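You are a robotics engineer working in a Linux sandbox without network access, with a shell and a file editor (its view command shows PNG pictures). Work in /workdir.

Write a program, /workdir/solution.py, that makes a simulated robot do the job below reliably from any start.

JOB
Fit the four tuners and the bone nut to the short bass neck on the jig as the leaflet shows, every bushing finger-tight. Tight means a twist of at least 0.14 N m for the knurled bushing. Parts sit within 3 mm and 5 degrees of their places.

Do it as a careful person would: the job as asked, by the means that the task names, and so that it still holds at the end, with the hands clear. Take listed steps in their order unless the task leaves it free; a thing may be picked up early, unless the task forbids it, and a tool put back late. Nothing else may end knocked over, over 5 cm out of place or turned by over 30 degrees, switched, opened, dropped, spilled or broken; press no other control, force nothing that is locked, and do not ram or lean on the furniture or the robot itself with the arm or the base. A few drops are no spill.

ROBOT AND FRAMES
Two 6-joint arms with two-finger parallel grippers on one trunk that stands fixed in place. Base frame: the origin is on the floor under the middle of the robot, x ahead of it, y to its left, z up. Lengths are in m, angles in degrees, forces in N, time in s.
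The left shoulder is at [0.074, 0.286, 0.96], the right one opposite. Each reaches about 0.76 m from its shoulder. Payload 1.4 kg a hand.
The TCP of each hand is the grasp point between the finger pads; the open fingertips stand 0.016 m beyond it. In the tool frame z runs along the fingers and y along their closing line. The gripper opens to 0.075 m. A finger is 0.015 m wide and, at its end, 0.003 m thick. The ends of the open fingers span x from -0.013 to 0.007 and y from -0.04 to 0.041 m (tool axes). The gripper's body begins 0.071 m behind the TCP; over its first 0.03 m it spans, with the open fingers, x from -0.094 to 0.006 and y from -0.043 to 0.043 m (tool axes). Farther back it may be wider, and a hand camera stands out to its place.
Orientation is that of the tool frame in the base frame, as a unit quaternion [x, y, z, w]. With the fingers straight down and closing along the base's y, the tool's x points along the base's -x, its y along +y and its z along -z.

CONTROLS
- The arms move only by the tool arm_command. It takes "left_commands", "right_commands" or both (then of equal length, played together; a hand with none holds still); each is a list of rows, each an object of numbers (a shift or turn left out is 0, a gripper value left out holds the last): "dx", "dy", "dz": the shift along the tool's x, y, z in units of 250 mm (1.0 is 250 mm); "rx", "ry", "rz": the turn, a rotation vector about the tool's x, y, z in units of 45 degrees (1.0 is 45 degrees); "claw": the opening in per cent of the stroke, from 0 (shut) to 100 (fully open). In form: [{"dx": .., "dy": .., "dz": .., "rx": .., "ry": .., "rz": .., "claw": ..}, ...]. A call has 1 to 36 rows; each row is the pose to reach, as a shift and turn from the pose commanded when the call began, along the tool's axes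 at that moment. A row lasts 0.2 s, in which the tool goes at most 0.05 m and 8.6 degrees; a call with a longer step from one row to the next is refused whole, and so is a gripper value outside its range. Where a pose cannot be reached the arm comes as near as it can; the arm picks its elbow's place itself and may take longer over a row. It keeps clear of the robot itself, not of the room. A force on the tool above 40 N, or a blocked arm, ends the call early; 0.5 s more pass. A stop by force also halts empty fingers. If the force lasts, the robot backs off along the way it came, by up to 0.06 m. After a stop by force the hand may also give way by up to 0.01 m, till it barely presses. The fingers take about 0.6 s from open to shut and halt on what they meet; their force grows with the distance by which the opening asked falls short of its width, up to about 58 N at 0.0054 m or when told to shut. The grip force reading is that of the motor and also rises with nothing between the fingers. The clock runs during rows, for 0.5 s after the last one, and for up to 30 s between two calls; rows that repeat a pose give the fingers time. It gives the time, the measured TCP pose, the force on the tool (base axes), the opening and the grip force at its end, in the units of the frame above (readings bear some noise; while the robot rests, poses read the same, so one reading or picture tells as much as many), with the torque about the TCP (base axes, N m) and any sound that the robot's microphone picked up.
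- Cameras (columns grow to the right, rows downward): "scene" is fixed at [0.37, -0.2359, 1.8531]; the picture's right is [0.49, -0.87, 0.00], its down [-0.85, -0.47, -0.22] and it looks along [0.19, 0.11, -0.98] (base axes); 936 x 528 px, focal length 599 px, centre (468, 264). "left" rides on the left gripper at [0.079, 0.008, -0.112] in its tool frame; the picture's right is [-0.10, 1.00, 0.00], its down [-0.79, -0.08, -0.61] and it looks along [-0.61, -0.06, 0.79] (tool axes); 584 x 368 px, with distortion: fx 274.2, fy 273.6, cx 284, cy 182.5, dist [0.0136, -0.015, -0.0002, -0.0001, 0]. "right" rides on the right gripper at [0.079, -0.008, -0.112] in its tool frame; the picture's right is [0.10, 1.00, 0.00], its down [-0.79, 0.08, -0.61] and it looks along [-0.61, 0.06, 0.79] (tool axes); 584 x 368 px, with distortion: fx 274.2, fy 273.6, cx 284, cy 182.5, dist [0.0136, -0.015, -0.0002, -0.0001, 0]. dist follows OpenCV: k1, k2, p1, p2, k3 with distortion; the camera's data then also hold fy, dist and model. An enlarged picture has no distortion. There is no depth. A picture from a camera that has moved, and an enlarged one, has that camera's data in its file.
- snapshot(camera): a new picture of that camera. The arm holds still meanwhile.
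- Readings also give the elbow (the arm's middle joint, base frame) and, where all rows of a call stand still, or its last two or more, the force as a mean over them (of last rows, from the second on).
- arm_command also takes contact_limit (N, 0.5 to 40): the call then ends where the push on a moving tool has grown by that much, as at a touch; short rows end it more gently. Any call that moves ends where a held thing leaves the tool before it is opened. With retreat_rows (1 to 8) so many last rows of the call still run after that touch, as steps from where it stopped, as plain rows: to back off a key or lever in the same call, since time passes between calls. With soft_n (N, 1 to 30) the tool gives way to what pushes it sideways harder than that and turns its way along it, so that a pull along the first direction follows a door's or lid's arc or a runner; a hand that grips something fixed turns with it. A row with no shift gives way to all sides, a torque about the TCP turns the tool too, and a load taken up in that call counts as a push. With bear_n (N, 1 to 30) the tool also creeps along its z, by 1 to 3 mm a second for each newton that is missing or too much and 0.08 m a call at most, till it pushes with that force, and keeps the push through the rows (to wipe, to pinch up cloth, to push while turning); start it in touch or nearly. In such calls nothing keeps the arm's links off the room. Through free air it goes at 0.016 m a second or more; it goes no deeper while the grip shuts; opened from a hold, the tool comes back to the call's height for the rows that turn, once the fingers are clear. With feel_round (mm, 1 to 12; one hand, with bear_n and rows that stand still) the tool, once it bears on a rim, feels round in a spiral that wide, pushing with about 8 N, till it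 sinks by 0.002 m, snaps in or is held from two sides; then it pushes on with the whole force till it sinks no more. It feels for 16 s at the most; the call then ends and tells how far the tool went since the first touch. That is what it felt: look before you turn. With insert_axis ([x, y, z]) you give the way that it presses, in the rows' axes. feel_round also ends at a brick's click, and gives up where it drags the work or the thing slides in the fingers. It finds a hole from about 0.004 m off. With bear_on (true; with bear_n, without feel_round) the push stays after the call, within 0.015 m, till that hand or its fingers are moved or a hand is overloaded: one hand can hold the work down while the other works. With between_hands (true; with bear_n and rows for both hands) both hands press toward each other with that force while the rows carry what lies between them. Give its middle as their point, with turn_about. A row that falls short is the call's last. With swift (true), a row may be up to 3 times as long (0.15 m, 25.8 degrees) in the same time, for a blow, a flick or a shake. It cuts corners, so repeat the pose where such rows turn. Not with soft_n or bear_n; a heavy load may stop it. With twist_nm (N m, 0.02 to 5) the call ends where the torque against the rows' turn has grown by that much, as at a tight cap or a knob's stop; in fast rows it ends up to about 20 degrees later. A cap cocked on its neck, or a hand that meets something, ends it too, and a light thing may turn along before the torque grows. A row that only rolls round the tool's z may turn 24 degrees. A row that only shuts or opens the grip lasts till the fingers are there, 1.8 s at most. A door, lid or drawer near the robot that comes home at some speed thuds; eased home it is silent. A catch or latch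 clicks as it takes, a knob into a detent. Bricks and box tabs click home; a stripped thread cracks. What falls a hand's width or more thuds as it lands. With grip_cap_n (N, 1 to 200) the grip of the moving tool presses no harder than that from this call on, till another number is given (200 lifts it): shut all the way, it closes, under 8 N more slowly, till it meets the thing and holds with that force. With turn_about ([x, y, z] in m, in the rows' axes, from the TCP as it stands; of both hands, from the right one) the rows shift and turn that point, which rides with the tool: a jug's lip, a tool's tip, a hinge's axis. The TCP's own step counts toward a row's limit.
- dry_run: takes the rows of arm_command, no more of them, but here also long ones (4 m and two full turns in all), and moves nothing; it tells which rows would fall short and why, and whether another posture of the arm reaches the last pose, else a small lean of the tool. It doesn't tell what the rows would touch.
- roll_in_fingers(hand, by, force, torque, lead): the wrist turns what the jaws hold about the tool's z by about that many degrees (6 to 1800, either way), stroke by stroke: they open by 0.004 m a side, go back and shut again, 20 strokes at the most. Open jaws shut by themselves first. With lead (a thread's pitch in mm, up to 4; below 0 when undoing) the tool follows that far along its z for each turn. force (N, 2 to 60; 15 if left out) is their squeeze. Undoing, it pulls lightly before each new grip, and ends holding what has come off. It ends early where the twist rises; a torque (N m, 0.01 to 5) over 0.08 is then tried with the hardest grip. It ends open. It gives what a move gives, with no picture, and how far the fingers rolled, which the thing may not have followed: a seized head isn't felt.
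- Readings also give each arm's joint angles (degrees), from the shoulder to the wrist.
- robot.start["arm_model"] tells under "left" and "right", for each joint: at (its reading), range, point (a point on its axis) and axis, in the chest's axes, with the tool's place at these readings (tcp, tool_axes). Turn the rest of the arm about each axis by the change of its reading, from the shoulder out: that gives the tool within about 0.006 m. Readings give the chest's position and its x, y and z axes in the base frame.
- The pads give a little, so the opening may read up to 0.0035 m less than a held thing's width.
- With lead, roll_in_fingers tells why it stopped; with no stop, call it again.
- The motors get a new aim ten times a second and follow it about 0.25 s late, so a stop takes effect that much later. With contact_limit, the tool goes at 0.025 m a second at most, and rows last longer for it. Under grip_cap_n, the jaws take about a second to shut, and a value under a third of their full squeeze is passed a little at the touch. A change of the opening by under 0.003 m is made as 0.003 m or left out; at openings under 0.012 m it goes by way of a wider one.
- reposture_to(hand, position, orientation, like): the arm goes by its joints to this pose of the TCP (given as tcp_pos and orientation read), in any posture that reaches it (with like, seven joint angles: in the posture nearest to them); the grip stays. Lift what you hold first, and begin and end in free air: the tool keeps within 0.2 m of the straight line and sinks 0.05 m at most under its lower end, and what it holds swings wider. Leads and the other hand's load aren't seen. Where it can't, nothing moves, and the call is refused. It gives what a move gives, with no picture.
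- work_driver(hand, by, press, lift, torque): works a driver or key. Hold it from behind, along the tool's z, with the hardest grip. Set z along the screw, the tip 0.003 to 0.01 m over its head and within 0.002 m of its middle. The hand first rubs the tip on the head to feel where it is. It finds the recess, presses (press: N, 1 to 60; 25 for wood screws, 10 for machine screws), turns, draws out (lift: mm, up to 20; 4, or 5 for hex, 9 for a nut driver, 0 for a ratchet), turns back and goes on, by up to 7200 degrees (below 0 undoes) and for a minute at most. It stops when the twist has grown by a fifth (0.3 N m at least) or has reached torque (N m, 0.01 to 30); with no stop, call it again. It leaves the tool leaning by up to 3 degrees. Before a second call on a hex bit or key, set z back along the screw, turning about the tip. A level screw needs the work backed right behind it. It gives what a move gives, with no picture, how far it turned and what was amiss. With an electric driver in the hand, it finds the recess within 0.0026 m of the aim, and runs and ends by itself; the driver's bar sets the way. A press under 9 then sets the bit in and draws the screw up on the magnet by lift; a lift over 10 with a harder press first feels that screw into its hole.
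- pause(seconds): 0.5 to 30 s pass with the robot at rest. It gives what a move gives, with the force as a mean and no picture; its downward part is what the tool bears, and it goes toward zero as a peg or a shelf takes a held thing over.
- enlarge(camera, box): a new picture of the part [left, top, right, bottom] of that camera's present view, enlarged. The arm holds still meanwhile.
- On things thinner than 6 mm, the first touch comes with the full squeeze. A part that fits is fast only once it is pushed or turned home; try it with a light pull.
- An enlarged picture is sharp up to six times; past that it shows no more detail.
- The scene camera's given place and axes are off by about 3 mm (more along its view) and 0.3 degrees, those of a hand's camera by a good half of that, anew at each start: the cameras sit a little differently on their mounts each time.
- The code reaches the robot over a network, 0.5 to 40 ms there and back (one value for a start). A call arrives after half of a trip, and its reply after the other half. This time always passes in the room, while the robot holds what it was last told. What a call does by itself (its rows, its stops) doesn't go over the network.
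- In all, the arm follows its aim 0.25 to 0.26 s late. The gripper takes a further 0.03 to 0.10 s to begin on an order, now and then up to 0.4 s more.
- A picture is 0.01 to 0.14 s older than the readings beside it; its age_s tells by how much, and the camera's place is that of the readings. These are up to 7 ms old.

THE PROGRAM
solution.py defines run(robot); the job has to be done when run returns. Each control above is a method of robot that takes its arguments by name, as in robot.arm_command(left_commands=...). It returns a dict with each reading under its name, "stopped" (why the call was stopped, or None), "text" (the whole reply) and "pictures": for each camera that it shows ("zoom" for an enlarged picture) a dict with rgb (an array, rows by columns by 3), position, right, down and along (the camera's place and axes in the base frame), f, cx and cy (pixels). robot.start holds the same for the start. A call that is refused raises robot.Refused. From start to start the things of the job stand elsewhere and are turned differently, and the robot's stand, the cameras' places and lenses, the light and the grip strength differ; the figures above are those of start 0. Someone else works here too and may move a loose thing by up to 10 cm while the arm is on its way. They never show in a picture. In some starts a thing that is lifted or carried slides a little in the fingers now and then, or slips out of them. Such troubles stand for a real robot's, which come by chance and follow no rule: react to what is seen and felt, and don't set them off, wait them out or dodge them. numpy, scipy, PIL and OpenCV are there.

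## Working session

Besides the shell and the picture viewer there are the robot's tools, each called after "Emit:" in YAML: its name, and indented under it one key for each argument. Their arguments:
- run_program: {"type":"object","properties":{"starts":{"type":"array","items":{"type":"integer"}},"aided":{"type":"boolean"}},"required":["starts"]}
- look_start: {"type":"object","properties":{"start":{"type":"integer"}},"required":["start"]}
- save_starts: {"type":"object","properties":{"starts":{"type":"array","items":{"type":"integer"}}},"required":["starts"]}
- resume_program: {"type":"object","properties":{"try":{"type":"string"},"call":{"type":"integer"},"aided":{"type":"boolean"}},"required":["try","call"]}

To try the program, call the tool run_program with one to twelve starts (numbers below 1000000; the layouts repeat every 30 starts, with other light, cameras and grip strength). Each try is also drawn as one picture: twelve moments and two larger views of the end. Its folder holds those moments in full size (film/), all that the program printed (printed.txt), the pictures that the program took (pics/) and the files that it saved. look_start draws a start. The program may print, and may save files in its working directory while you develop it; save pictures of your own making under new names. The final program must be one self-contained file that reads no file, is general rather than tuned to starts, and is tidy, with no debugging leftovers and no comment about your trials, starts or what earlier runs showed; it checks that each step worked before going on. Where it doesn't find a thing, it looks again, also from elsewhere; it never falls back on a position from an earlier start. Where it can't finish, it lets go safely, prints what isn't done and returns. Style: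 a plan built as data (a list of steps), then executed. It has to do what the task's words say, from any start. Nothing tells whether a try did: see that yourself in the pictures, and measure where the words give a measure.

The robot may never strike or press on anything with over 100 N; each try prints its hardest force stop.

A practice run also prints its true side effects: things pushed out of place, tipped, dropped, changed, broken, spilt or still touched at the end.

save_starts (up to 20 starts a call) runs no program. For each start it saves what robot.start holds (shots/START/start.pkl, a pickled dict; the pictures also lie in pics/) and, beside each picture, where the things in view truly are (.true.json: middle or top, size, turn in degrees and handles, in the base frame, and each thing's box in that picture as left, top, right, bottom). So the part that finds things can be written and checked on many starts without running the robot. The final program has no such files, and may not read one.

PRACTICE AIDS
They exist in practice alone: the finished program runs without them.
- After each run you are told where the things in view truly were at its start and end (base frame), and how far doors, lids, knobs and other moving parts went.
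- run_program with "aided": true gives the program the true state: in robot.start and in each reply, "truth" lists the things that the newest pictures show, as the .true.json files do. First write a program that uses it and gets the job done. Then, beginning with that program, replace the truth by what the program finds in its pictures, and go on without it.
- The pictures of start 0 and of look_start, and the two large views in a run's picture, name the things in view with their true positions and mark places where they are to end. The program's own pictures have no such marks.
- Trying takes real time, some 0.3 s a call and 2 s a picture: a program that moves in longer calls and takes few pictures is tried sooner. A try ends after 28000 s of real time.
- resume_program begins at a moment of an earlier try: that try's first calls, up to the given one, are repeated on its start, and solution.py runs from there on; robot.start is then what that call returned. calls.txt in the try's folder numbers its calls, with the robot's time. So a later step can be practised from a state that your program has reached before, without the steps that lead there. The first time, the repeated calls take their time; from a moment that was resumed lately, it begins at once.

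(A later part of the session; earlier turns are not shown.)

```bash
cd /workdir; cat src/30_arm* 
```

```text
# ---------------------------------------------------------------- the arms (joints in degrees)

UPPER_ARM, FOREARM, CRANK, WRIST, HAND, TCP_OFFSET = 0.264, 0.2522, 13.76, 0.0739, 0.1664, 0.044
LEAST_BEND, BEND = 10, np.array([0, -0.49, 1, -0.51, 0, 0])
LIMITS = np.array([[-148, -88, CRANK + LEAST_BEND, -88, 2, -118], [173, 118, 175, 88, 178, 118]])
FOLDED = np.array([-80.0, -20, 115, 70, 90, 0])
STIFFNESS = np.array([80.0, 80, 80, 10, 10, 10]) * DEG
BACKLASH = np.array([0.11, 0.06, 0.01, 0.02, 0.09, 0.05])
SCATTER = np.array([0.12, 0.22, 0.4, 0.25, 0.15, 0.14])
MOST_BIAS = np.array([0.15, 0.25, 0, 0.3, 0.15, 0.15])
LEAST_STEP = np.array([0.15, 0.45, 0.5, 0.2, 0.15, 0.15])
JOINT_SETS = [np.flatnonzero(chosen) for chosen in itertools.product((0, 1), repeat=6)][1:]
TRIMS = 14
STROKE = 0.075
PAD = np.array([2.0, 0.0, 10.3]) * MM
NO_LOAD = (0.0, (0, 0, 0))
DOWN = np.eye(6)[1]

# An arm that rests further than this behind its aim counts as blocked.  Under a heavy load, the
# joints that are to stay are therefore left to their friction.
MOST_LEAD, EASED = np.array([0.06, 9 * DEG]), np.array([0, 0.7, 0.7, 0.7, 0, 0])

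# What the filter learns: joint offsets, the shoulder's pose, two link lengths, the give of three
# joints under gravity, a rest that holds only near the present posture, and a shift of the tool.
ERROR_START = np.r_[np.zeros(6), 2 * MM, 0, -3 * MM, 0, -0.7 * DEG, 0, 0, 0, 0.06, 0, 0.24, np.zeros(9)]
ERROR_SPREAD = np.r_[0.6, 0.8, 0.6, 3.2, 1.6, 2.2, spread(6, 2, 0.35, 0.15), MM, MM,
                     0.04, 0.1, 0.2, spread(0.8, 0.8, 0.17, 0.17), 3.5 * MM, 1.5 * MM, 2 * MM]
LOCAL, TOOL_SHIFT = slice(17, 23), slice(23, 26)
UPRIGHT = np.array([0.0, 30, 90, 60, 90, 0])


def shoulder(side):
    return np.array([0.06, -0.3 * side, 0.96])


def chain(side, q, longer=(0.0, 0.0)):
    """The tool's pose, and each joint's axis with a point on it; side is 1 for the right arm."""
    swing = shift(*shoulder(side)) @ turn("z", side * q[0])
    pitches = np.array([q[1], q[1] + q[2] - CRANK, q[1] + q[2] + q[3]]) * DEG
    lengths = np.array([UPPER_ARM + longer[0], FOREARM + longer[1], WRIST])
    local = np.zeros((6, 3))
    local[2:5, 0], local[2:5, 2] = (lengths * np.sin(pitches)).cumsum(), (lengths * np.cos(pitches)).cumsum()
    local[1:, 0] += 0.02
    local[5] = local[4]
    wrist = swing @ shift(*local[4]) @ turn("y", pitches[2] / DEG) @ turn("x", side * (q[4] - 90))
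    axes = np.array([(0, 0, side), *[swing[:3, 1]] * 3, side * wrist[:3, 0], side * wrist[:3, 2]])
    return wrist @ turn("z", side * q[5]) @ shift(TCP_OFFSET, 0, HAND), axes, apply(swing, local)


def joints_for(side, pose):
    """The joint angles for a pose of the tool; the elbow comes out straight where it is too far."""
    wrist = apply(pose, (-TCP_OFFSET, 0, -HAND)) - shoulder(side)
    swing = np.arctan2(wrist[1], wrist[0]) / DEG
    local = turn("z", -swing) @ pose
    across, pitch = np.arcsin(np.clip(-local[1, 2], -1, 1)), np.arctan2(local[0, 2], local[2, 2]) % (2 * np.pi)
    roll = heading(turn("x", -across / DEG) @ turn("y", -pitch / DEG) @ local)
    out, up = np.hypot(*wrist[:2]) - 0.02 - WRIST * np.sin(pitch), wrist[2] - WRIST * np.cos(pitch)
    bend = np.arccos(np.clip((out ** 2 + up ** 2 - UPPER_ARM ** 2 - FOREARM ** 2)
                             / (2 * UPPER_ARM * FOREARM), -1, 1))
    lift = np.arctan2(out, up) - np.arctan2(FOREARM * np.sin(bend), UPPER_ARM + FOREARM * np.cos(bend))
    return np.array([side * swing, lift / DEG, bend / DEG + CRANK, (pitch - lift - bend) / DEG - CRANK,
                     side * across / DEG + 90, side * roll])


def jacobian(side, q, point=(0, 0, 0)):
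    """The shift of a point that rides with the tool, and the tool's turn, for one degree of each joint."""
    tool, axes, points = chain(side, q)
    return np.vstack([np.cross(axes, apply(tool, point) - points).T, axes.T]) * DEG


def damped(slope, miss, damping):
    """The damped least-squares step that makes up for a miss."""
    return slope.T @ np.linalg.solve(slope @ slope.T + damping ** 2 * np.eye(len(miss)), miss)


def gravity(side, q, load=NO_LOAD):
    """The torques on the joints from the arm's own weight, and from a load (kg, place in tool axes)."""
    tool, axes, points = chain(side, q)
    places = np.vstack([points[2:5], apply(tool, [(-0.041, 0, -0.11), load[1]])])
    lever = places[:, None] - points
    torques = 9.81 * (axes[:, 1] * lever[..., 0] - axes[:, 0] * lever[..., 1])
    carried = np.arange(6) <= np.array([[1], [2], [3], [5]])
    return np.array([1.1, 0.68, 0.22, 1.0]) @ (torques[:4] * carried), load[0] * torques[4]


def room(q):
    """How many degrees the joints keep from their limits."""
    return min((q - LIMITS[0]).min(), (LIMITS[1] - q).min())


class Arm:
    """One arm: where it truly is, and moves that allow for its friction.

    aim holds what the joints were last told; after a halt that is known only roughly, and the arm
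    is adrift.  q holds their readings plus the nudge, and is what postures are planned in.
    pose() gives the hand's place among the things, as learned from pictures.
    """

    def __init__(self, robot, name):
        self.robot, self.name, self.side = robot, name, 1 if name == "right" else -1
        self.errors, self.doubt = ERROR_START.copy(), np.diag(ERROR_SPREAD ** 2)
        self.q = self.reading = self.aim = self.mount = self.held = self.grip = self.taken_from = self.held_width = None
        self.play, self.bias, self.bias_doubt = np.zeros(6), np.zeros(6), np.full(6, 0.01)
        self.load, self.adrift, self.offset_slope = NO_LOAD, True, jacobian(self.side, UPRIGHT)[:3]
        self.read(robot.start)
        self.last_seen_at = self.q

    def read(self, reply):
        rounded = np.delete(reply[self.name + "_joint angles"], 2)
        miss = reply[self.name + "_tcp_pos"] - chain(self.side, rounded)[0][:3, 3]
        self.reading = rounded + damped(jacobian(self.side, rounded)[:3], miss, 0.0035)
        q = self.reading + self.nudge(self.reading)
        if self.q is not None:
            step = q - self.q
            self.play = np.clip(self.play - step * (np.abs(step) > 0.07), -BACKLASH, BACKLASH)
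        self.q, self.width = q, reply[self.name + "_grip_width"]
        self.force, self.moment = (np.array(reply[self.name + key]) for key in ("_ft_force", "_moment"))
        if self.held:
            self.held.pose = self.pose() @ self.grip

    # ---- where the hand is

    def nudge(self, reading, errors=None):
        """How far the joints stand from a reading, so that their offsets hardly shift an upright tool.

        It grows as the elbow straightens, and follows the reading by about a degree a row.
        """
        errors = self.errors if errors is None else errors
        twist = np.r_[errors[TOOL_SHIFT] - self.offset_slope @ errors[:6], 0, 0, 0]
        return damped(jacobian(self.side, reading), twist, 0.01 * DEG)

    def lost_bend(self, q):
        """The square of the least bend that the nudge leaves the elbow; below zero where it straightens it."""
        return 4 * self.nudge(q)[2] * (q[2] - CRANK)

    def reachable(self, q):
        """The posture within the joints' limits; where the elbow would be too straight, the hand falls short."""
        for _ in range(3):
            q = q + max(CRANK + np.sqrt(LEAST_BEND ** 2 + max(self.lost_bend(q), 0)) - q[2], 0) * BEND
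        return np.clip(q, *LIMITS)

    def reading_for(self, q):
        reading = q = self.reachable(q)
        for _ in range(3):
            elbow = (q[2] + CRANK + np.sqrt(max((q[2] - CRANK) ** 2 - self.lost_bend(reading), 0))) / 2
            reading = q - self.nudge(reading + (elbow - reading[2]) * BEND)
        return reading

    def pose(self, q=None, errors=None):
        if q is None:
            q = self.q if errors is None else self.reading + self.nudge(self.reading, errors)
        errors = self.errors if errors is None else errors
        bent = q + errors[:6] + self.play
        bent[1:4] += errors[14:17] * sum(gravity(self.side, q, self.load))[1:4]
        tool = motion(errors[6:12], shoulder(self.side)) @ chain(self.side, bent, errors[12:14])[0]
        return motion(errors[LOCAL], tool[:3, 3]) @ tool

    def solve(self, pose, rounds=3):
        """The posture in which the hand is at that pose."""
        q = joints_for(self.side, pose)
        for _ in range(rounds):
            q = joints_for(self.side, chain(self.side, q)[0] @ inverse(self.pose(q)) @ pose)
        return q

    def eye(self):
        """The camera's pose, how it depends on the errors, and its covariance."""
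        fade = np.ones(len(self.errors))
        fade[LOCAL] = np.exp(-np.sqrt(np.sum((self.q - self.last_seen_at) ** 2) + 9) / 50)
        self.last_seen_at = self.q
        self.errors = ERROR_START + fade * (self.errors - ERROR_START)
        self.doubt = self.doubt * np.outer(fade, fade) + np.diag((1 - fade ** 2) * ERROR_SPREAD ** 2)
        eye = self.pose() @ self.mount
        slope = np.stack([gap(self.pose(errors=self.errors + 0.01 * step) @ self.mount, eye) / (0.01 * step.sum())
                          for step in np.diag(ERROR_SPREAD)], 1)
        return eye, slope, slope @ self.doubt @ slope.T

    def learn(self, slope, miss, information):
        """Takes in how far the camera was found from where it was thought to be."""
        noise = slope @ self.doubt @ slope.T + np.diag(spread(0.25, 0.25, 0.05, 0.05) ** 2)
        gain = self.doubt @ slope.T @ information @ np.linalg.inv(noise @ information + np.eye(6))
        self.errors = self.errors + gain @ miss
        self.doubt = self.doubt - gain @ slope @ self.doubt
        self.q = self.reading + self.nudge(self.reading)
        if self.held:
            self.held.pose = self.pose() @ self.grip

    def hold(self, part, mass, middle=(0, 0, 0)):
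        """Notes that the fingers have shut on a part, which has brought it to their middle."""
        self.held, self.grip = part, inverse(self.pose()) @ part.pose
        self.taken_from, self.held_width = part.pose, self.width
        self.grip[1, 3] -= apply(self.grip, middle)[1]
        self.load = (mass, apply(self.grip, middle))
        part.pose = self.pose() @ self.grip

    def holding(self):
        return self.held is not None and abs(self.width - self.held_width) < min(0.5 * self.held_width, 0.005)

    @property
    def laden(self):
        return self.load[0] > 0.2

    # ---- moves

    def lead(self, q, way):
        """How far the joints' aim has to lead so that they come to rest at q, each going that way or not at all."""
        own, load = gravity(self.side, q, self.load)
        torque, way = np.abs(own + load), np.where(way == 0, EASED * self.laden, way)
        ahead = np.array([0.22, 0.25, 0.6, 0.42, 0.6, 0.5]) + np.array([0, 0.085, 0, 0.42, 0.4, 0]) * torque
        behind = np.array([0.22, 0.0, 0.82, 0.35, 0.6, 0.5]) + np.array([0, 0.148, 0, 0.62, 0.4, 0]) * torque
        return self.bias - load / STIFFNESS + (ahead - behind) / 2 + way * (ahead + behind) / 2

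    def aim_for(self, q, way):
        return self.reading_for(q) + self.lead(q, way)

    def rows_between(self, start, end, pace):
        """The tool's poses from one aim to another, close enough for a row each and for the nudge to keep up."""
        count = 1
        while True:
            aims = np.linspace(start, end, count + 1)
            poses = [chain(self.side, aim)[0] for aim in aims]
            gaps = np.array([gap(b, a) for a, b in zip(poses, poses[1:])]).reshape(-1, 2, 3)
            nudges = np.abs(np.diff([[*self.nudge(aim), 100 / (aim[2] - CRANK)] for aim in aims], axis=0))
            excess = max((np.linalg.norm(gaps, axis=2) / (0.049, 8.4 * DEG)).max() / pace,
                         (nudges[:, :6].max(1) + nudges[:, 6]).max() / 1.1)
            if excess < 1:
                return poses[1:]
            count = int(count * excess) + 1

    def send(self, aims, width=None, hold=2, pace=1.0, wait=0, **options):
        """Goes through the aims, in as many rows as the limits of a row ask for."""
        poses, last = [chain(self.side, self.aim)[0]] * (1 + wait), self.aim
        for aim in aims:
            aim = np.clip(aim, *LIMITS)
            poses, last = poses + self.rows_between(last, aim, pace), aim
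        poses += poses[-1:] * hold
        self.aim = last
        for first in range(0, len(poses) - 1, 36):
            rows = []
            for pose in poses[first + 1:first + 37]:
                twist = gap(inverse(poses[first]) @ pose, np.eye(4)) / np.repeat([0.25, 45 * DEG], 3)
                rows.append(dict(zip(("dx", "dy", "dz", "rx", "ry", "rz"), twist.tolist())))
                if width is not None:
                    rows[-1]["claw"] = float(np.clip(100 * width / STROKE, 0, 100))
            reply = self.robot.arm_command(**{self.name + "_commands": rows}, **options)
            self.read(reply)
            if reply["stopped"]:
                self.aim, self.adrift = self.reading, True
                raise Halt(f"the {self.name} arm was stopped: {reply['stopped']}")

    def reposture(self, q):
        """Goes to a posture by the robot's own means, after which its aim is known again."""
        tool = chain(self.side, q)[0]
        self.read(self.robot.reposture_to(
            hand=self.name, position=tool[:3, 3].tolist(), like=np.insert(q, 2, 0).tolist(),
            orientation=Rotation.from_matrix(tool[:3, :3]).as_quat().tolist()))
        self.aim, self.adrift = np.array(q, float), False

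    def find_aim(self):
        """Ends being adrift; the hand has to be in free air."""
        if self.adrift:
            self.reposture(np.clip(self.aim_for(self.q, 0), LIMITS[0] + 1, LIMITS[1] - 1))

    def aims_along(self, path):
        aims = []
        for start, end in zip([self.q] + list(path), path):
            way = np.sign(end - start) * (np.abs(end - start) > 0.12)
            if np.abs(end - start).max() > 12:
                aims.append(self.aim_for(start + (end - start) * 3 / np.abs(end - start).max(), way))
            if way.any():
                pieces = int(abs(end[2] - start[2]) / 25) + 1
                aims += [self.aim_for(q, way) for q in np.linspace(start, end, pieces + 1)[1:]]
        return aims

    def follow(self, path, **options):
        """Goes through the postures of a path."""
        aims = self.aims_along(path)
        self.send(aims + (aims[-1:] + [self.aim_for(path[-1], 0)]) * self.laden, **options)

    def line(self, target, pace=0.4, **options):
        """Goes straight to a pose."""
        start = self.pose()
        way = gap(target, start)
        count = int(max(np.linalg.norm(way[:3]) / 0.015, np.linalg.norm(way[3:]) / (6 * DEG))) + 1
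        self.follow([self.solve(motion(way * share, start[:3, 3]) @ start)
                     for share in np.arange(1, count + 1) / count], pace=pace, **options)

    def lifted(self, q, height, joints=(1, 3)):
        """The posture with the pads that much higher, by the shoulder and the wrist alone."""
        q, goal = np.array(q, float), apply(chain(self.side, q)[0], PAD) + (0, 0, height)
        rows = slice(2 if len(joints) == 1 else 0, 3)
        for _ in range(3):
            miss = goal - apply(chain(self.side, q)[0], PAD)
            q[list(joints)] += np.linalg.lstsq(jacobian(self.side, q, PAD)[rows, joints], miss[rows], rcond=None)[0]
        return q

    def rise(self, height, **options):
        """Goes straight up or down, while the joints that land least exactly stay stuck."""
        count = int(abs(height) / 0.012) + 1
        self.follow([self.lifted(self.q, height * (i + 1) / count) for i in range(count)], **options)

    def press(self, depth, push=0.0):
        """Lowers the hand by the shoulder alone, which then pushes as if to go further by push."""
        self.send([self.aim_for(self.q, 0)] + [self.aim_for(self.lifted(self.q, -share * (depth + push), (1,)), DOWN)
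                                               for share in np.linspace(0, 1, 5)])

    def bear(self, push):
        """After a move down, has the shoulder push as if to go further by that much."""
        self.send([self.aim + self.lifted(self.q, -push, (1,)) - self.q])

    def step(self, change):
        """Turns some joints a little and leaves the others stuck."""
        way, start = np.sign(change), self.q
        goal = start + (self.play + change + way * BACKLASH) * np.abs(way)
        lead = self.lead(goal, way)
        further = way * (way * (self.aim - self.reading - (goal - start + lead)) + 0.18).clip(0)
        expected = self.reading_for(goal) + further
        self.send([expected + lead])
        moved = way * (self.q - start) > 0.1
        gain = moved * self.bias_doubt / (self.bias_doubt + SCATTER ** 2)
        self.bias = (self.bias + gain * (expected - self.reading).clip(-1, 1)).clip(-MOST_BIAS, MOST_BIAS)
        self.bias_doubt = (1 - gain) * self.bias_doubt + 0.02 * SCATTER ** 2

    def miss(self, target, point, hover=None):
        """How far a point of the hand is from its target, and how the joints change that.

        With hover, the hand should stand that much higher, on the arc along which press() goes.
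        """
        miss, slope = gap(target @ shift(*point), self.pose() @ shift(*point)), jacobian(self.side, self.q, point)
        if hover is None:
            return miss, slope
        shear = np.eye(6)
        shear[:, 2] = -slope[:, 1] / slope[2, 1]
        shear[2, 2] = 1
        return shear @ miss + hover * np.eye(6)[2], shear @ slope

    def overreach(self, change):
        """How much a step would leave the laden arm too far behind its aim."""
        if not self.laden:
            return 0.0
        lag = jacobian(self.side, self.q) @ self.lead(self.q, np.sign(change))
        return max((np.linalg.norm(lag.reshape(2, 3), axis=1) / MOST_LEAD).max() - 1, 0) ** 2

    def settle(self, target, tolerance, point=PAD, hover=None, tries=TRIMS):
        """Trims the hand's pose, by the joints that land most exactly and ever less strictly.

        It tells how many steps that took.
        """
        for steps in range(tries):
            miss, slope = self.miss(target, point, hover)
            miss, slope = miss / tolerance, slope / tolerance[:, None]
            if np.abs(miss).max() < max(1, 0.7 + 0.1 * steps):
                return steps
            options = []
            for joints in JOINT_SETS:
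                some, change = slope[:, joints], np.zeros(6)
                change[joints] = damped(some, miss, 0.14)
                change[joints] = np.copysign(np.abs(change).clip(LEAST_STEP, 6), change)[joints]
                rest = np.abs(miss - slope @ change)
                cost = 4 * np.sum((rest - 0.5).clip(0) ** 2) + 0.3 * rest @ rest + 2000 * self.overreach(change)
                options.append((cost + 0.15 * np.sum((some * SCATTER[joints]) ** 2), change))
            self.step(min(options, key=lambda option: option[0])[1])
        return tries

    def fingers(self, width, hold=3, **options):
        self.send([self.aim], width, hold, **options)
```

```bash
cd /workdir; cat src/40_cell* src/90_plan*
```

```text
# ---------------------------------------------------------------- the bench and what is on it

WORK_AREA = np.array([(0.28, -0.74), (0.80, 0.66)])

# For each kind: how many there are, the height of its top, the hues in which it stands out,
# the headings to try, and the share of its edges that has to be seen.
SEARCH = {
    "jig": (1, 22, [(-1, 0, 0)], range(-12, 13, 3), 0.5),
    "neck": (1, 24, [(0.8, 0.55, -0.3)], range(-42, 43, 3), 0.5),
    "rest": (1, 6, [(-0.6, -0.6, -0.4)], range(-45, 46, 3), 0.5),
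    "tuner": (4, 12, [(-0.3, 0.2, 0.9)], range(0, 360, 10), 0.5),
    "nut": (1, NUT_HIGH, [(0, 0.4, 0.9)], range(0, 180, 10), 0.5),
    "bushing": (4, BUSHING_HIGH, [(0.6, 0.3, -0.75), (0.35, 0, -1), (0.7, 0.7, 0)], [0], 0.6),
    "washer": (4, WASHER_THICK, [(-0.6, -0.4, -0.1)], [0], 0.5),
}


def hand_pose(place, yaw, lean):
    """A hand with a level closing line whose fingers lean from straight down toward a heading."""
    return shift(*place) @ turn("z", yaw) @ turn("y", 180 - lean)


class Cell:
    """The robot with its arms, the loose things, and those that have been fitted."""

    def __init__(self, robot):
        self.robot, self.arms = robot, [Arm(robot, "left"), Arm(robot, "right")]
        self.loose, self.fitted, self.missed, self.scene = [], {}, [], None

    @property
    def things(self):
        return self.loose + list(self.fitted.values())

    @property
    def jig(self):
        return self.fitted["jig", 0]

    def loose_parts(self, kind, goal):
        """The loose parts of a kind, the nearest to the goal first."""
        parts = [part for part in self.loose if part.kind == kind]
        if not parts:
            raise Setback(f"no loose {kind} is to be seen")
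        return sorted(parts, key=lambda part: np.linalg.norm(part.place - goal[:3, 3]))

    def relief(self, margin, without=None):
        surroundings = [Thing("surroundings", self.jig.pose)] if self.fitted else []
        return Relief([thing for thing in self.things if thing is not without] + surroundings, margin)

    def misgiving(self, hand):
        """The cost of a pose of the hand that is like one in which it has missed a part."""
        return sum(3 * np.exp(-np.sum((gap(hand, pose) / spread(25, 4, 20, 20)) ** 2)) for pose in self.missed)

    # ---- from above

    def enlarged(self, left, top, width, height):
        reply = self.robot.enlarge(camera="scene", box=[left, top, left + width, top + height])
        return reply["pictures"]["zoom"]

    def panorama(self):
        """The whole view of the scene camera, three times as sharp."""
        self.scene = self.scene or View(self.robot.snapshot(camera="scene")["pictures"]["scene"])
        width, height = (self.scene.size // 3).tolist()
        tiles = [[self.enlarged(j * width, i * height, width, height) for j in range(3)] for i in range(3)]
        return View(dict(tiles[0][0], rgb=np.vstack([np.hstack([t["rgb"] for t in row]) for row in tiles])))

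    def close_up(self, place):
        size = self.scene.size // 6
        corner = np.clip(self.scene.project(place) - size / 2, 0, self.scene.size - size).astype(int)
        return View(self.enlarged(*corner.tolist(), *size.tolist()))

    def sightings(self, view, model, raised):
        """For each ground, the poses in which a picture may show a thing: on the bench, or on other things."""
        _, top, hues, yaws, _ = SEARCH[model.kind.split()[0]]
        relief = self.relief(0 if raised else 0.005)
        grounds = [(BENCH, WORK_AREA, WOOD, hue) for hue in hues if not raised]
        for thing in self.things * raised:
            for solid in thing.solids:
                if np.ptp(solid.corners[:, :2], axis=0).min() > 0.04 and len(solid.ends):
                    corners = apply(thing.pose, solid.corners)
                    region = corners[:, :2].min(0) - 0.006, corners[:, :2].max(0) + 0.006
                    grounds.append((corners[:, 2].max(), region, solid.colour))
        for level, *ground in grounds:
            poses = likely_poses(view, model.moved(shift(z=level - BENCH)), top, yaws, *ground)
            poses = [(relief.lay(Thing(model.kind, pose)) if raised else pose, score) for pose, score in poses[:60]
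                     if relief.headroom(pose[None, :3, 3]) > -MM]
            yield [(pose, score) for pose, score in poses if slant(pose) < 50]

    def find(self, view, kind, count, raised=False):
        """The loose things of a kind that a picture shows, apart from those that are known."""
        *_, yaws, least = SEARCH[kind]
        model = Thing("tuner from above" if kind == "tuner" else kind, standing(0, 0))
        free_turn = len(yaws) > 1
        span = 0.6 * DEG * (yaws[1] - yaws[0]) if free_turn else 0
        found = []
        for poses in self.sightings(view, model, raised):
            for pose, score in poses[:2 * count + 2]:
                thing = Thing(model.kind, pose)
                moves = grid(thing.place, np.eye(3), (0.003, 0.003, 0, 0, 0, span), (MM, MM, 0, 0, 0, span / 3))
                fit = best_fit([view], [thing], self.things + [GROUND], thing.place,
                               spread(5, 0, 0, 5 * free_turn), moves, 1.5, 2)
                if fit.quality > least + 0.1 * raised and fit.count > 15:
                    found.append((score * fit.quality, Thing(kind, fit.move @ pose)))
        chosen = []
        for _, thing in sorted(found, key=lambda entry: -entry[0]):
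            if len(chosen) < count and all(np.linalg.norm(thing.place - t.place) > 0.018 for t in chosen):
                chosen.append(thing)
        return chosen

    def seated_washers(self, view, rest):
        """The washers that lie in their seats on the rest's ridge."""
        seats = [Thing("washer", rest.pose @ shift(0, -SEAT_PITCH * MM * i, RIDGE * MM)) for i in range(4)]
        fits = [Fit([view], [seat], [rest, GROUND], seat.place, spread(1.5, 0, 0, 0), (2, 1.5)) for seat in seats]
        return [seat.moved(fit.move) for seat, fit in zip(seats, fits) if fit.quality > 0.3]

    def take_note(self, view, kind):
        """Adds the things of a kind that a picture shows and that are not yet known; tells how many that were."""
        known = len(self.loose)
        for raised in (False, True)[:SEARCH[kind][0]]:
            count = SEARCH[kind][0] - sum(thing.kind == kind for thing in self.things)
            self.loose += self.find(view, kind, count, raised) if count > 0 else []
        return len(self.loose) - known

    def survey(self):
        """Finds the things that are not yet known, with the arms out of the way."""
        for arm in self.arms:
            self.park(arm)
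            arm.doubt = arm.doubt + np.diag(0.2 * ERROR_SPREAD) ** 2
        view = self.panorama()
        for kind in SEARCH:
            found = self.take_note(view, kind)
            if found and kind == "jig":
                self.fitted["jig", 0] = self.loose.pop()
            elif found and kind == "rest":
                self.loose += self.seated_washers(view, self.loose[-1])
            elif not self.fitted:
                raise Setback("the jig is not to be seen")

    # ---- from the hands

    def hand_view(self, arm):
        view = View(self.robot.snapshot(camera=arm.name)["pictures"][arm.name])
        if arm.mount is None:
            tool = chain(arm.side, arm.reading)[0]
            fingers = hand_parts(tool, arm.width)
            moves = grid(tool[:3, 3], view.pose[:3, :3], (0.004, 0.004, 0, 0, 0, 0), (MM,) * 6)
            fit = best_fit([view], fingers, [], view.pose[:3, 3], spread(1.2, 1.2, 0.15, 0.15), moves)
            arm.mount = inverse(tool) @ inverse(fit.move) @ view.pose
        return view

    def look(self, arm, anchors=None):
        """Learns where a hand is from what its camera shows of the anchors (of all things, if none are named)."""
        view = self.hand_view(arm)
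        view.pose, slope, doubt = arm.eye()
        eye, axes = view.pose[:3, 3], view.pose[:3, :3]
        hand = hand_parts(arm.pose(), arm.width) + [arm.held] * bool(arm.held) + [GROUND]
        sight = np.sqrt(np.trace(doubt[3:, 3:]) / 3 + np.trace(doubt[:3, :3]) / 3 / 0.15 ** 2)
        doubt = doubt + np.diag(spread(2, 2, 0.5, 0.5) ** 2)
        for span in (min(4 * sight, 7.2 * DEG), 9.6 * DEG):
            moves = grid(eye, axes, (0, 0, 0, span, span, 0.6 * span), np.array([0, 0, 0, 0.6, 0.6, 1.5]) * DEG)
            fit = best_fit([view], self.things, hand, eye, doubt, moves, 2.5)
            miss = gap(fit.move @ shift(*eye), shift(*eye))
            if fit.quality > 0.38 and miss @ np.linalg.solve(doubt, miss) < 45:
                break
            if fit.count < 150:
                return view
        else:
            raise Setback(f"the {arm.name} camera does not show what it should")
        anchors = anchors or self.things
        others = [thing.moved(fit.move) for thing in self.things if thing not in anchors]
        fit = Fit([view], anchors, others + hand, eye, spread(10, 10, 3, 3), (3, 1.5), fit.move)
        arm.learn(slope, gap(inverse(fit.move) @ view.pose, view.pose), fit.information)
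        view.pose = arm.pose() @ arm.mount
        return view

    def refit(self, arm, views, things, sigma, least=0.3):
        """Corrects the pose of some things that move as one, and tells what share of their edges is seen."""
        others = [t for t in self.things if t not in things] + hand_parts(arm.pose(), arm.width) + [GROUND]
        pivot = apply(arm.pose(), PAD) if arm.held in things else things[0].skin().mean(0)
        fit = best_fit(views, things, others, pivot, sigma, scatter(pivot, sigma))
        if fit.quality > least:
            for thing in things:
                thing.pose = fit.move @ thing.pose
            if arm.held in things:
                arm.grip = inverse(arm.pose()) @ arm.held.pose
        return fit.quality

    # ---- getting about

    @staticmethod
    def waypoints(arm, start, end):
        """Postures that keep a wide swing from bulging out: folded up, or on the straight line."""
        if min(start[0], end[0]) < FOLDED[0] + 10 < max(start[0], end[0]):
            return [np.r_[max(start[0], end[0]), FOLDED[1:]]]
        if abs(start[0] - end[0]) < 20:
            return []
        middle = arm.pose((start + end) / 2)
        middle[:3, 3] = (arm.pose(start) + arm.pose(end))[:3, 3] / 2
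        return [arm.reachable(arm.solve(middle))]

    def travel(self, arm, goal, **options):
        """Takes an arm to a posture, no higher over the things than it must go."""
        relief, points = self.relief(0.012), hand_skin(STROKE)
        if arm.held:
            points = np.vstack([points, apply(inverse(arm.pose()), arm.held.skin())])
        heights = [arm.pose(q)[2, 3] for q in (arm.q, goal)]
        for level in min(heights) + np.arange(0, 0.2, 0.015):
            ends = [arm.reachable(arm.lifted(q, max(level - z, 0))) for q, z in zip((arm.q, goal), heights)]
            path = [ends[0], *self.waypoints(arm, *ends), ends[1]]
            postures = np.concatenate([np.linspace(a, b, 20) for a, b in zip(path, path[1:])])
            if all(relief.headroom(apply(arm.pose(q), points)) > 0.012 for q in postures):
                return arm.follow(path + [goal], **options)
        raise Setback(f"the {arm.name} arm has no clear way")

    def park(self, arm):
        if arm.aim is None:
            arm.reposture(FOLDED)
        elif np.abs(arm.q - FOLDED).max() > 5:
            self.travel(arm, FOLDED)

    def look_round(self, arm, y, stops):
        """Yields the hand's views from some stops: how far out, how high, how turned and leaning toward y on the jig."""
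        toward = apply(self.jig.pose, (-0.1, y, 0)) - shoulder(arm.side)
        bearing = np.arctan2(toward[1], toward[0]) / DEG
        for radius, height, yaw, lean in stops:
            place = apply(standing(*shoulder(arm.side)[:2], bearing), (radius, 0, height))
            self.travel(arm, arm.reachable(arm.solve(hand_pose(place, bearing + yaw, lean))), width=STROKE, hold=4)
            yield self.look(arm)

    def take_turn(self, arm):
        """Parks the other arm; an arm that has not worked yet first looks round to learn its errors."""
        self.park(self.arms[arm is self.arms[0]])
        stops = ((0.38, 0.15, 0, 5), (0.46, 0.14, 30, 30), (0.5, 0.13, -25, 40)) * (arm.mount is None)
        return not list(self.look_round(arm, -0.25 - 0.15 * arm.side, stops))

    def search(self, kind):
        """Looks along the bench with the hands' cameras till a loose part of that kind is known."""
        for side, y in ((0, -0.2), (0, 0.0), (0, 0.17), (1, -0.4), (1, -0.6), (1, -0.78)):
            if any(part.kind == kind for part in self.loose):
                return
            with contextlib.suppress(Setback):
                self.take_turn(self.arms[side])
                views = self.look_round(self.arms[side], y, ((0.3, 0.16, 0, 0), (0.45, 0.15, 0, 10)))
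                any(self.take_note(view, kind) for view in views)
# ---------------------------------------------------------------- the plan

Step = collections.namedtuple("Step", "name action index fits")
POSTS = range(4)
PLAN = ([Step(f"tuner {i + 1} in its pocket", fit_tuner, i, "tuner") for i in POSTS]
        + [Step("the neck over the posts", fit_neck, 0, "neck")]
        + [Step(f"washer {i + 1} on its post", fit_washer, i, "washer") for i in POSTS]
        + [step for i in POSTS for step in (Step(f"bushing {i + 1} on its post", fit_bushing, i, "bushing"),
                                            Step(f"bushing {i + 1} tight", tighten, i, None))]
        + [Step("the nut in its slot", fit_nut, 0, "nut")])
TRIES = 6


def stand_down(cell, arm):
    """Frees a hand after a setback: what it still holds goes back where it came from."""
    if arm.aim is not None and arm.holding():
        set_down(cell, arm, arm.taken_from)
    elif arm.aim is not None and np.abs(arm.q - FOLDED).max() > 5:
        let_go(arm, min(arm.width / MM + 12, STROKE / MM))
        withdraw(arm)
    if arm.aim is not None:
        arm.find_aim()
    cell.park(arm)


def take_stock(cell, step):
    """Frees the hands and looks for everything anew, first in the seat that the step is to fill."""
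    for arm in cell.arms:
        stand_down(cell, arm)
    cell.loose = []
    if cell.fitted and step.fits:
        check_seat(cell, step.fits, step.index)
    cell.survey()
    if step.fits and (step.fits, step.index) not in cell.fitted:
        cell.search(step.fits)


def carry_out(cell, step):
    """Does a step, and tries again after a setback."""
    for attempt in range(TRIES):
        try:
            if attempt or not cell.fitted:
                take_stock(cell, step)
            if (step.fits, step.index) not in cell.fitted:
                step.action(cell, step.index)
            return True
        except (Setback, cell.robot.Refused) as trouble:
            print(f"{step.name}: {trouble}")
    return False


def run(robot):
    cell = Cell(robot)
    left = list(itertools.dropwhile(lambda step: carry_out(cell, step), PLAN))
    for arm in cell.arms:
        with contextlib.suppress(Setback, robot.Refused):
            stand_down(cell, arm)
    print("Not done: " + "; ".join(step.name for step in left) if left else "The job is done.")
```

```bash
cd /workdir; cat src/50_grips* src/60_moves*
```

```text
# ---------------------------------------------------------------- choosing how to take a part

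YAW_STEP = 6
YAWS, LEANS = np.arange(0, 360, YAW_STEP), np.arange(0, 66, 4)


def pinch(yaw, lean, corner, back=0.0):
    """The hand's pose in a part's frame, with the pads on its upright axis, or back from it."""
    height = corner + 4 * (np.sin(lean * DEG) + np.cos(lean * DEG))
    return turn("z", yaw) @ hand_pose((-back * MM, 0, height * MM), 0, lean) @ shift(*-PAD)


@dataclasses.dataclass
class Hold:
    """A way to hold a part; lengths are in mm."""
    width: float            # between the pads
    opening: float          # of the fingers on their way to it
    release: float          # of the fingers as they leave it in its place; 0 if it cannot be fitted so
    force: float            # of the grip
    corners: tuple = ()     # heights of the fingers' lowest corner above its base
    tilt: float = 0.0       # how far it may lean when it is fitted
    yaws: tuple = tuple(YAWS)
    backs: tuple = (0.0,)   # how far the pads may stay back from its axis

    @property
    def squares(self):
        """Whether the pads meet flat faces, and so turn the part square to them."""
        return len(self.yaws) < len(YAWS)

    @property
    def flush(self):
        """Whether the fingers have to come down on what the part lies on."""
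        return 0 < self.corners[0] < 1

    @property
    def grips(self):
        return np.array(list(itertools.product(LEANS, self.corners, self.backs)))


HOLDS = {
    "tuner": [Hold(11.8, 34, 30, 40, (20, 25))],
    "washer": [Hold(24.0, 50, 36, 20, (-3.5,), 16), Hold(24.0, 44, 36, 20, (0.6,), 16)],
    "bushing": [Hold(20.3, 40, 34, 20, (2.0,), 12)],
    "nut": [Hold(4.8, 24, 18, 30, (5.7, 7.0), 12, (0, 180)), Hold(38.0, 52, 0, 20, (1.2,), 0, (90, 270), (0, 4, 5))],
}
MASS = {"tuner": 0.06, "neck": 0.42}
PERIOD = {"tuner": 360, "nut": 180}


def strain(arm, hand):
    """The cost of a pose of the hand that takes the joints near their limits."""
    if room(joints_for(arm.side, hand)) < -14:
        return np.inf
    q = arm.solve(hand, 1)
    if room(q) > 1:
        q[2] = CRANK + np.sqrt(max((q[2] - CRANK) ** 2 - max(arm.lost_bend(q), 0), 0))
    margins = np.minimum(q - LIMITS[0], LIMITS[1] - q)
    return np.sum((1 - margins / np.array([15, 15, 20, 15, 20, 15])).clip(0) ** 2 * 4) if room(q) > 1 else np.inf


@dataclasses.dataclass
class Leg:
    """One carry: the grip in the part's frame, where the part goes, and how much it then leans."""
    cost: float
    arm: Arm = None
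    hold: Hold = None
    grip: np.ndarray = None
    goal: np.ndarray = None
    tilt: float = 0.0
    last: bool = True


class Planner:
    """Finds a grip with which an arm can take a part and fit it, or else a place to set it down first."""

    def __init__(self, cell, part):
        self.cell, self.part = cell, part
        self.reliefs = [cell.relief(margin, part) for margin in (0.002, 0.006, 0.012)]
        self.alike = range(0, len(YAWS), PERIOD.get(part.kind, YAW_STEP) // YAW_STEP)

    def costs(self, arm, pose, hold, opening):
        """The cost of each heading and grip of the hand for the part at that pose."""
        costs = np.full((len(YAWS), len(hold.grips)), np.inf)
        if np.linalg.norm((pose[:3, 3] - shoulder(arm.side))[:2]) > 0.77:
            return costs
        opened, closed = hand_skin(opening * MM), hand_skin(hold.width * MM)
        for yaw, (j, (lean, corner, back)) in itertools.product(hold.yaws, enumerate(hold.grips)):
            hand = pose @ pinch(yaw, lean, corner, back)
            cost = strain(arm, hand)
            if cost < np.inf:
                points = apply(hand, opened)
                tight = [relief.headroom(points) < 0.5 * MM for relief in self.reliefs]
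                blocked = tight[0] or self.reliefs[0].headroom(apply(hand, closed)) < 0.5 * MM
                cost += np.inf if blocked else 1.5 * tight[1] + 0.4 * tight[2] + self.cell.misgiving(hand)
                costs[yaw // YAW_STEP, j] = cost + 0.01 * lean + 0.1 * (corner - hold.corners[0] + back)
        return costs

    @staticmethod
    def pair(start, end, hold, tilt):
        """For each turn of the part between two tables: the least cost, and the entries that give it."""
        lean, corner, back = np.abs(hold.grips[:, None] - hold.grips).T
        change = np.where((lean <= tilt) & (corner + back == 0), 1.5 * lean / max(tilt, 1), np.inf)
        best = []
        for turned in range(len(YAWS)):
            total = start[:, :, None] + change + np.roll(end, -turned, 0)[:, None]
            best.append((total.min(), *np.unravel_index(total.argmin(), total.shape)))
        return best

    def spots(self, *arms):
        """Free places on the bench, the likeliest for a handover between those arms first."""
        jig = self.cell.jig.place
        x, y = np.meshgrid(np.arange(-0.265, -0.07, 0.01) + jig[0], np.arange(-0.4, jig[1] + 0.13, 0.01))
        places = np.stack([x.ravel(), y.ravel(), np.full(x.size, BENCH)], 1)
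        relief = self.reliefs[0]
        free = MM * cv2.distanceTransform(np.uint8(relief.heights == 0), cv2.DIST_L2, 3)[tuple(relief.cells(places).T)]
        rank = 0.1 * np.linalg.norm(places - self.part.place, axis=1) - free.clip(0, 0.045) + 9 * (free < 0.022)
        for arm in arms:
            rank += (np.linalg.norm((places - shoulder(arm.side))[:, :2], axis=1) - 0.48).clip(0)
        for _ in range(8):
            place = places[rank.argmin()]
            rank[np.linalg.norm(places - place, axis=1) < 0.05] = 99
            yield standing(*place[:2])

    def direct(self, goal, hold, takes):
        """The best carry straight to the goal."""
        best = Leg(np.inf)
        for arm, take in zip(self.cell.arms, takes):
            pairs = self.pair(take, self.costs(arm, goal, hold, hold.release), hold, hold.tilt)
            for turned in self.alike:
                cost, i, j, k = pairs[turned]
                if cost < best.cost:
                    best = Leg(cost, arm, hold, pinch(YAWS[i], *hold.grips[j]), goal @ turn("z", YAWS[turned]),
                               hold.grips[k, 0] - hold.grips[j, 0])
        return best

    def staged(self, goal, hold, takes, best):
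        """A carry to a place on the bench from which the part can be fitted, if that beats the best so far."""
        arms, then = self.cell.arms, [other for other in HOLDS[self.part.kind] if other.release][-1]
        fits = [self.costs(arm, goal, then, then.release) for arm in arms]
        first, second = (int(np.argmin([table.min() for table in tables])) for tables in (takes, fits))
        least = takes[first].min() + fits[second].min() + 3.0
        for spot in self.spots(arms[first], arms[second]):
            if best.cost <= least + 1.2:
                break
            down = self.costs(arms[first], spot, hold, hold.opening)
            up = self.costs(arms[second], spot, then, then.opening)
            back = np.array(self.pair(fits[second], up, then, then.tilt))[:, 0]
            for turned, (cost, i, j, _) in enumerate(self.pair(takes[first], down, hold, 0)):
                cost += np.roll(back, -turned)[self.alike].min() + 3.0
                pose = spot @ turn("z", YAWS[turned])
                if cost < best.cost and self.reliefs[1].headroom(Thing(self.part.kind, pose).skin()) > -MM:
                    best = Leg(cost, arms[first], hold, pinch(YAWS[i], *hold.grips[j]), pose, 0, False)
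        return best

    def leg(self, goal):
        """The next carry that brings the part toward its goal; its cost is infinite if there is none."""
        for hold in HOLDS[self.part.kind]:
            takes = [self.costs(arm, self.part.pose, hold, hold.opening) for arm in self.cell.arms]
            best = self.direct(goal, hold, takes) if hold.release else Leg(np.inf)
            if best.cost > 4.2:
                best = self.staged(goal, hold, takes, best)
            if best.cost < np.inf:
                break
        return best
# ---------------------------------------------------------------- taking and placing

HOVER = 0.006
FACE, TIPS, THREADS = CORK_TOP + HEAD_FACE, BOARD + POST_TOP, BOARD + THREAD_TOP

# For each kind: where the first one goes on the jig, and how far off it may be seen there (mm).
SEATS = {
    "tuner": ((0, 0, BOARD), (3, 3, 3)),
    "neck": ((0, 0, CORK_TOP), (3, 3, 3)),
    "washer": ((0, 0, FACE), (3, 3, 6)),
    "bushing": ((0, 0, THREADS - 2.5), (3, 3, 6)),
    "nut": ((NECK_AXIS, SLOT, CORK_TOP + SLOT_FLOOR), (1.9, 1.3, 3)),
}

# Where a part is tried, one after the other (mm ahead and aside); the camera tells distance least well.
GROPING = ((-0.2, 0), (-2.2, 0), (1.8, 0), (-4.2, 0), (-1, 0.9), (-1, -0.9), (-6, 0), (3.5, 0))
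NUT_GROPING = ((1.2, 0), (1.2, 0.7), (1.2, -0.7), (1.2, 0.3), (1.2, -0.3), (1.2, 1.3), (1.2, -1.3))


def seat(cell, kind, index):
    return cell.jig.pose @ shift(*np.multiply(SEATS[kind][0], MM)) @ shift(y=-PITCH * MM * index)


def locate(cell, arm, part):
    """Corrects a loose part's pose from the hand's camera; a washer on the rest's ridge goes with the rest."""
    ridge = BENCH + RIDGE * MM
    rest = [t for t in cell.loose if t.kind == "rest" or (t.kind == "washer" and abs(t.place[2] - ridge) < 0.3 * MM)]
    sigma = spread(3, 0, 0, 1 if part in rest else 4 * (part.kind in PERIOD))
    return cell.refit(arm, [cell.look(arm)], rest if part in rest else [part], sigma) > 0.3


def shut(arm, hold):
    """Closes the fingers and tells whether they are as far apart as the part is wide."""
    arm.fingers(max(hold.width - 7, 0) * MM, 6, grip_cap_n=hold.force)
    return -3.5 < arm.width / MM - hold.width < 1.5


def reach(cell, arm, part, grip):
    """Brings the open fingers round a part; where trims do not get there, they come down on it from above."""
    def height():
        return -arm.miss(part.pose @ grip, PAD)[0][2]

    arm.rise(0.004 - height())
    locate(cell, arm, part)
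    if arm.settle(part.pose @ grip, spread(1.2, 0.9, 1.5, 1.5), tries=8) < 8:
        return True
    for _ in range(3):
        arm.rise(0.01)
        locate(cell, arm, part)
        arm.settle(part.pose @ grip, spread(1.2, 3, 1.5, 1.5), hover=0.009)
        arm.press(height())
        if height() > 0.0015:
            arm.bear(height() + 0.001)
        if (np.abs(arm.miss(part.pose @ grip, PAD)[0]) < spread(3, 2.5, 3, 3)).all():
            return True
    return False


def take(cell, part, leg):
    """Closes the fingers on a loose part and lifts it."""
    arm, grip = leg.arm, leg.grip
    cell.missed.append(part.pose @ grip)
    cell.travel(arm, arm.lifted(arm.solve(part.pose @ grip), 0.045), width=leg.hold.opening * MM)
    if not locate(cell, arm, part):
        raise Setback(f"the {part.kind} is not where it was")
    arm.settle(arm.pose(arm.lifted(arm.solve(part.pose @ grip), 0.045)), spread(2.5, 10, 2, 2))
    if not reach(cell, arm, part, grip):
        raise Setback(f"the hand does not get to the {part.kind}")
    if leg.hold.flush:
        arm.press(0.002 - arm.miss(part.pose @ grip, PAD)[0][2])
    if not shut(arm, leg.hold):
        raise Setback(f"the fingers missed the {part.kind}")
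    if leg.hold.squares:
        squaring = np.r_[0, 0, 0, np.cross((part.pose @ grip)[:3, 1], arm.pose()[:3, 1])]
        part.pose = motion(squaring, part.place) @ part.pose
    cell.missed.pop()
    cell.loose.remove(part)
    arm.hold(part, MASS.get(part.kind, 0.0))
    arm.rise(0.02)


def inspect(cell, arm, anchors=None):
    """Looks where the hand is, and how the part sits in it."""
    part = arm.held
    if not arm.holding():
        raise Setback(f"the {part.kind} has slipped out of the fingers")
    views, sigma = [cell.look(arm, anchors)], spread(1, 2, 2, 3 * (part.kind == "tuner"))
    if cell.refit(arm, views, [part], sigma) < 0.3:
        cell.refit(arm, views, [part], 3 * sigma, 0.45)


def hand_for(arm, leg, height, ahead=0.0, aside=0.0):
    """The hand's pose that has the held part that high over its goal, and off it ahead of the hand and aside."""
    across = (leg.goal @ leg.grip)[:3, 1]
    move = np.r_[ahead * np.cross(across, (0, 0, 1)) + aside * across + (0, 0, height), -leg.tilt * DEG * across]
    return motion(move, leg.goal[:3, 3]) @ leg.goal @ inverse(arm.grip)


def over_goal(arm, leg):
    return arm.held.place[2] - leg.goal[2, 3]


def line_up(cell, arm, leg, entry, tolerance, offset):
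    """Looks and trims till a press will take the held part through its place's entry, that high over the goal."""
    for wider in (1, 1.2, 1.4, 1.6):
        inspect(cell, arm, list(cell.fitted.values()))
        if not arm.settle(hand_for(arm, leg, entry, *offset), wider * tolerance, arm.grip[:3, 3], HOVER):
            return


def has_sunk(cell, arm, leg, height):
    """Whether the held part is less than that high over its goal, at once or under a slightly harder push."""
    for push in (0, 0.008):
        if push:
            arm.bear(push)
        inspect(cell, arm, list(cell.fitted.values()))
        if over_goal(arm, leg) < height:
            return np.hypot(*(arm.held.place - leg.goal[:3, 3])[:2]) < 0.009
    return False


def insert(cell, arm, leg, entry, depth, tolerance, offsets=GROPING):
    """Carries the held part over its place and presses it in through the entry, by that depth."""
    cell.travel(arm, arm.lifted(arm.solve(hand_for(arm, leg, entry)), 0.024))
    for offset in np.multiply(offsets, MM):
        line_up(cell, arm, leg, entry, tolerance, offset)
        arm.press(over_goal(arm, leg) - entry + depth, 0.004)
        if has_sunk(cell, arm, leg, entry - 0.55 * depth):
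            return
        arm.rise(0.008 + max(entry - over_goal(arm, leg), 0))
    raise Setback(f"the {arm.held.kind} does not go into its place")


def let_go(arm, width):
    """Stops pushing, and bearing a load, and opens the fingers."""
    way, arm.load = DOWN * (not arm.laden), NO_LOAD
    arm.send([arm.aim_for(arm.q, way)], hold=1)
    part, arm.held = arm.held, None
    arm.fingers(width * MM)
    return part


def accept(cell, part, index):
    """Counts a part as fitted if it is in its seat."""
    place = seat(cell, part.kind, index)
    off = gap(part.pose, place)
    if (np.abs(off[:3]) < np.multiply(SEATS[part.kind][1], MM)).all() and np.linalg.norm(off[3:]) < 4 * DEG:
        cell.loose.remove(part)
        part.pose, cell.fitted[part.kind, index] = place, part
    return part not in cell.loose


def check_seat(cell, kind, index):
    """Looks from above whether a part sits in its seat; one that is only close to it stays loose."""
    for arm in cell.arms:
        cell.park(arm)
    part, anchor = Thing(kind, seat(cell, kind, index)), cell.fitted.get(("neck", 0), cell.jig)
    view, others = cell.close_up(part.place), [t for t in cell.fitted.values() if t is not anchor] + [GROUND]
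    fit = Fit([view], [anchor], others + [part], part.place, spread(2, 0, 0, 0.5), (10, 6, 3, 2))
    view.pose = inverse(fit.move) @ view.pose
    moves = grid(part.place, part.pose[:3, :3], (0.012, 0.004, 0, 0, 0, 0), (0.5 * MM,) * 6)
    fit = best_fit([view], [part], others + [anchor], part.place, spread(6, 0, 0, 2), moves, 2.5)
    cell.loose = [t for t in cell.loose if t.kind != kind or np.linalg.norm(t.place - part.place) > 0.02]
    if fit.quality < 0.5:
        return False
    cell.loose.append(part.moved(fit.move))
    return accept(cell, cell.loose[-1], index)


def leave_fitted(cell, leg, index, height):
    """Lets go of the held part and lifts the hand; its camera, or else the scene's, has to show the part seated."""
    part = let_go(leg.arm, leg.hold.release)
    part.pose = seat(cell, part.kind, index)
    cell.loose.append(part)
    leg.arm.rise(height)
    if part.kind != "nut":
        with contextlib.suppress(Setback):
            views = [cell.look(leg.arm, list(cell.fitted.values()))]
            sigma = spread(1, SEATS[part.kind][1][2] / 3, 1, 2 * (part.kind in PERIOD))
            if cell.refit(leg.arm, views, [part], sigma) > 0.35 and accept(cell, part, index):
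                return
    if not check_seat(cell, part.kind, index):
        raise Setback(f"the {part.kind} does not sit in its place")


def withdraw(arm):
    """Draws the open fingers back along themselves, and lifts the hand."""
    arm.line(arm.pose() @ shift(z=-0.02))
    arm.rise(0.03)


def set_down(cell, arm, goal):
    """Puts the held part down, upright, at a free place."""
    cell.travel(arm, arm.lifted(arm.solve(goal @ inverse(arm.grip)), 0.02))
    with contextlib.suppress(Setback):
        inspect(cell, arm)
    arm.settle(goal @ inverse(arm.grip), spread(1.5, 15, 2, 4), arm.grip[:3, 3], 0.015, 5)
    arm.press(arm.held.place[2] - goal[2, 3], 0.002)
    part = let_go(arm, arm.width / MM + 16)
    part.pose = standing(*part.place[:2], heading(part.pose), goal[2, 3] - BENCH)
    cell.loose.append(part)
    withdraw(arm)


def choose(cell, parts, goal):
    """The first of the parts that can be brought toward the goal, and its next carry."""
    for part in parts:
        leg = Planner(cell, part).leg(goal)
        if leg.cost < np.inf:
            return part, leg
    raise Setback(f"no arm can take the {parts[0].kind} where it has to go")


def fetch(cell, kind, goal):
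    """Has an arm take a loose part of that kind, in a grip with which it can be fitted at the goal."""
    parts = cell.loose_parts(kind, goal)
    for _ in range(4):
        part, leg = choose(cell, parts, goal)
        if not cell.take_turn(leg.arm):
            part, leg = choose(cell, parts, goal)
            cell.take_turn(leg.arm)
        take(cell, part, leg)
        if leg.last:
            return leg.arm, leg
        set_down(cell, leg.arm, leg.goal)
        parts = [part]
    raise Setback(f"no grip was found for the {kind}")


def fit_tuner(cell, index):
    arm, leg = fetch(cell, "tuner", seat(cell, "tuner", index))
    insert(cell, arm, leg, (RIM - BOARD) * MM, (RIM - BOARD) * MM, spread(0.75, 3.5, 1.5, 1.2))
    leave_fitted(cell, leg, index, 0.04)
```

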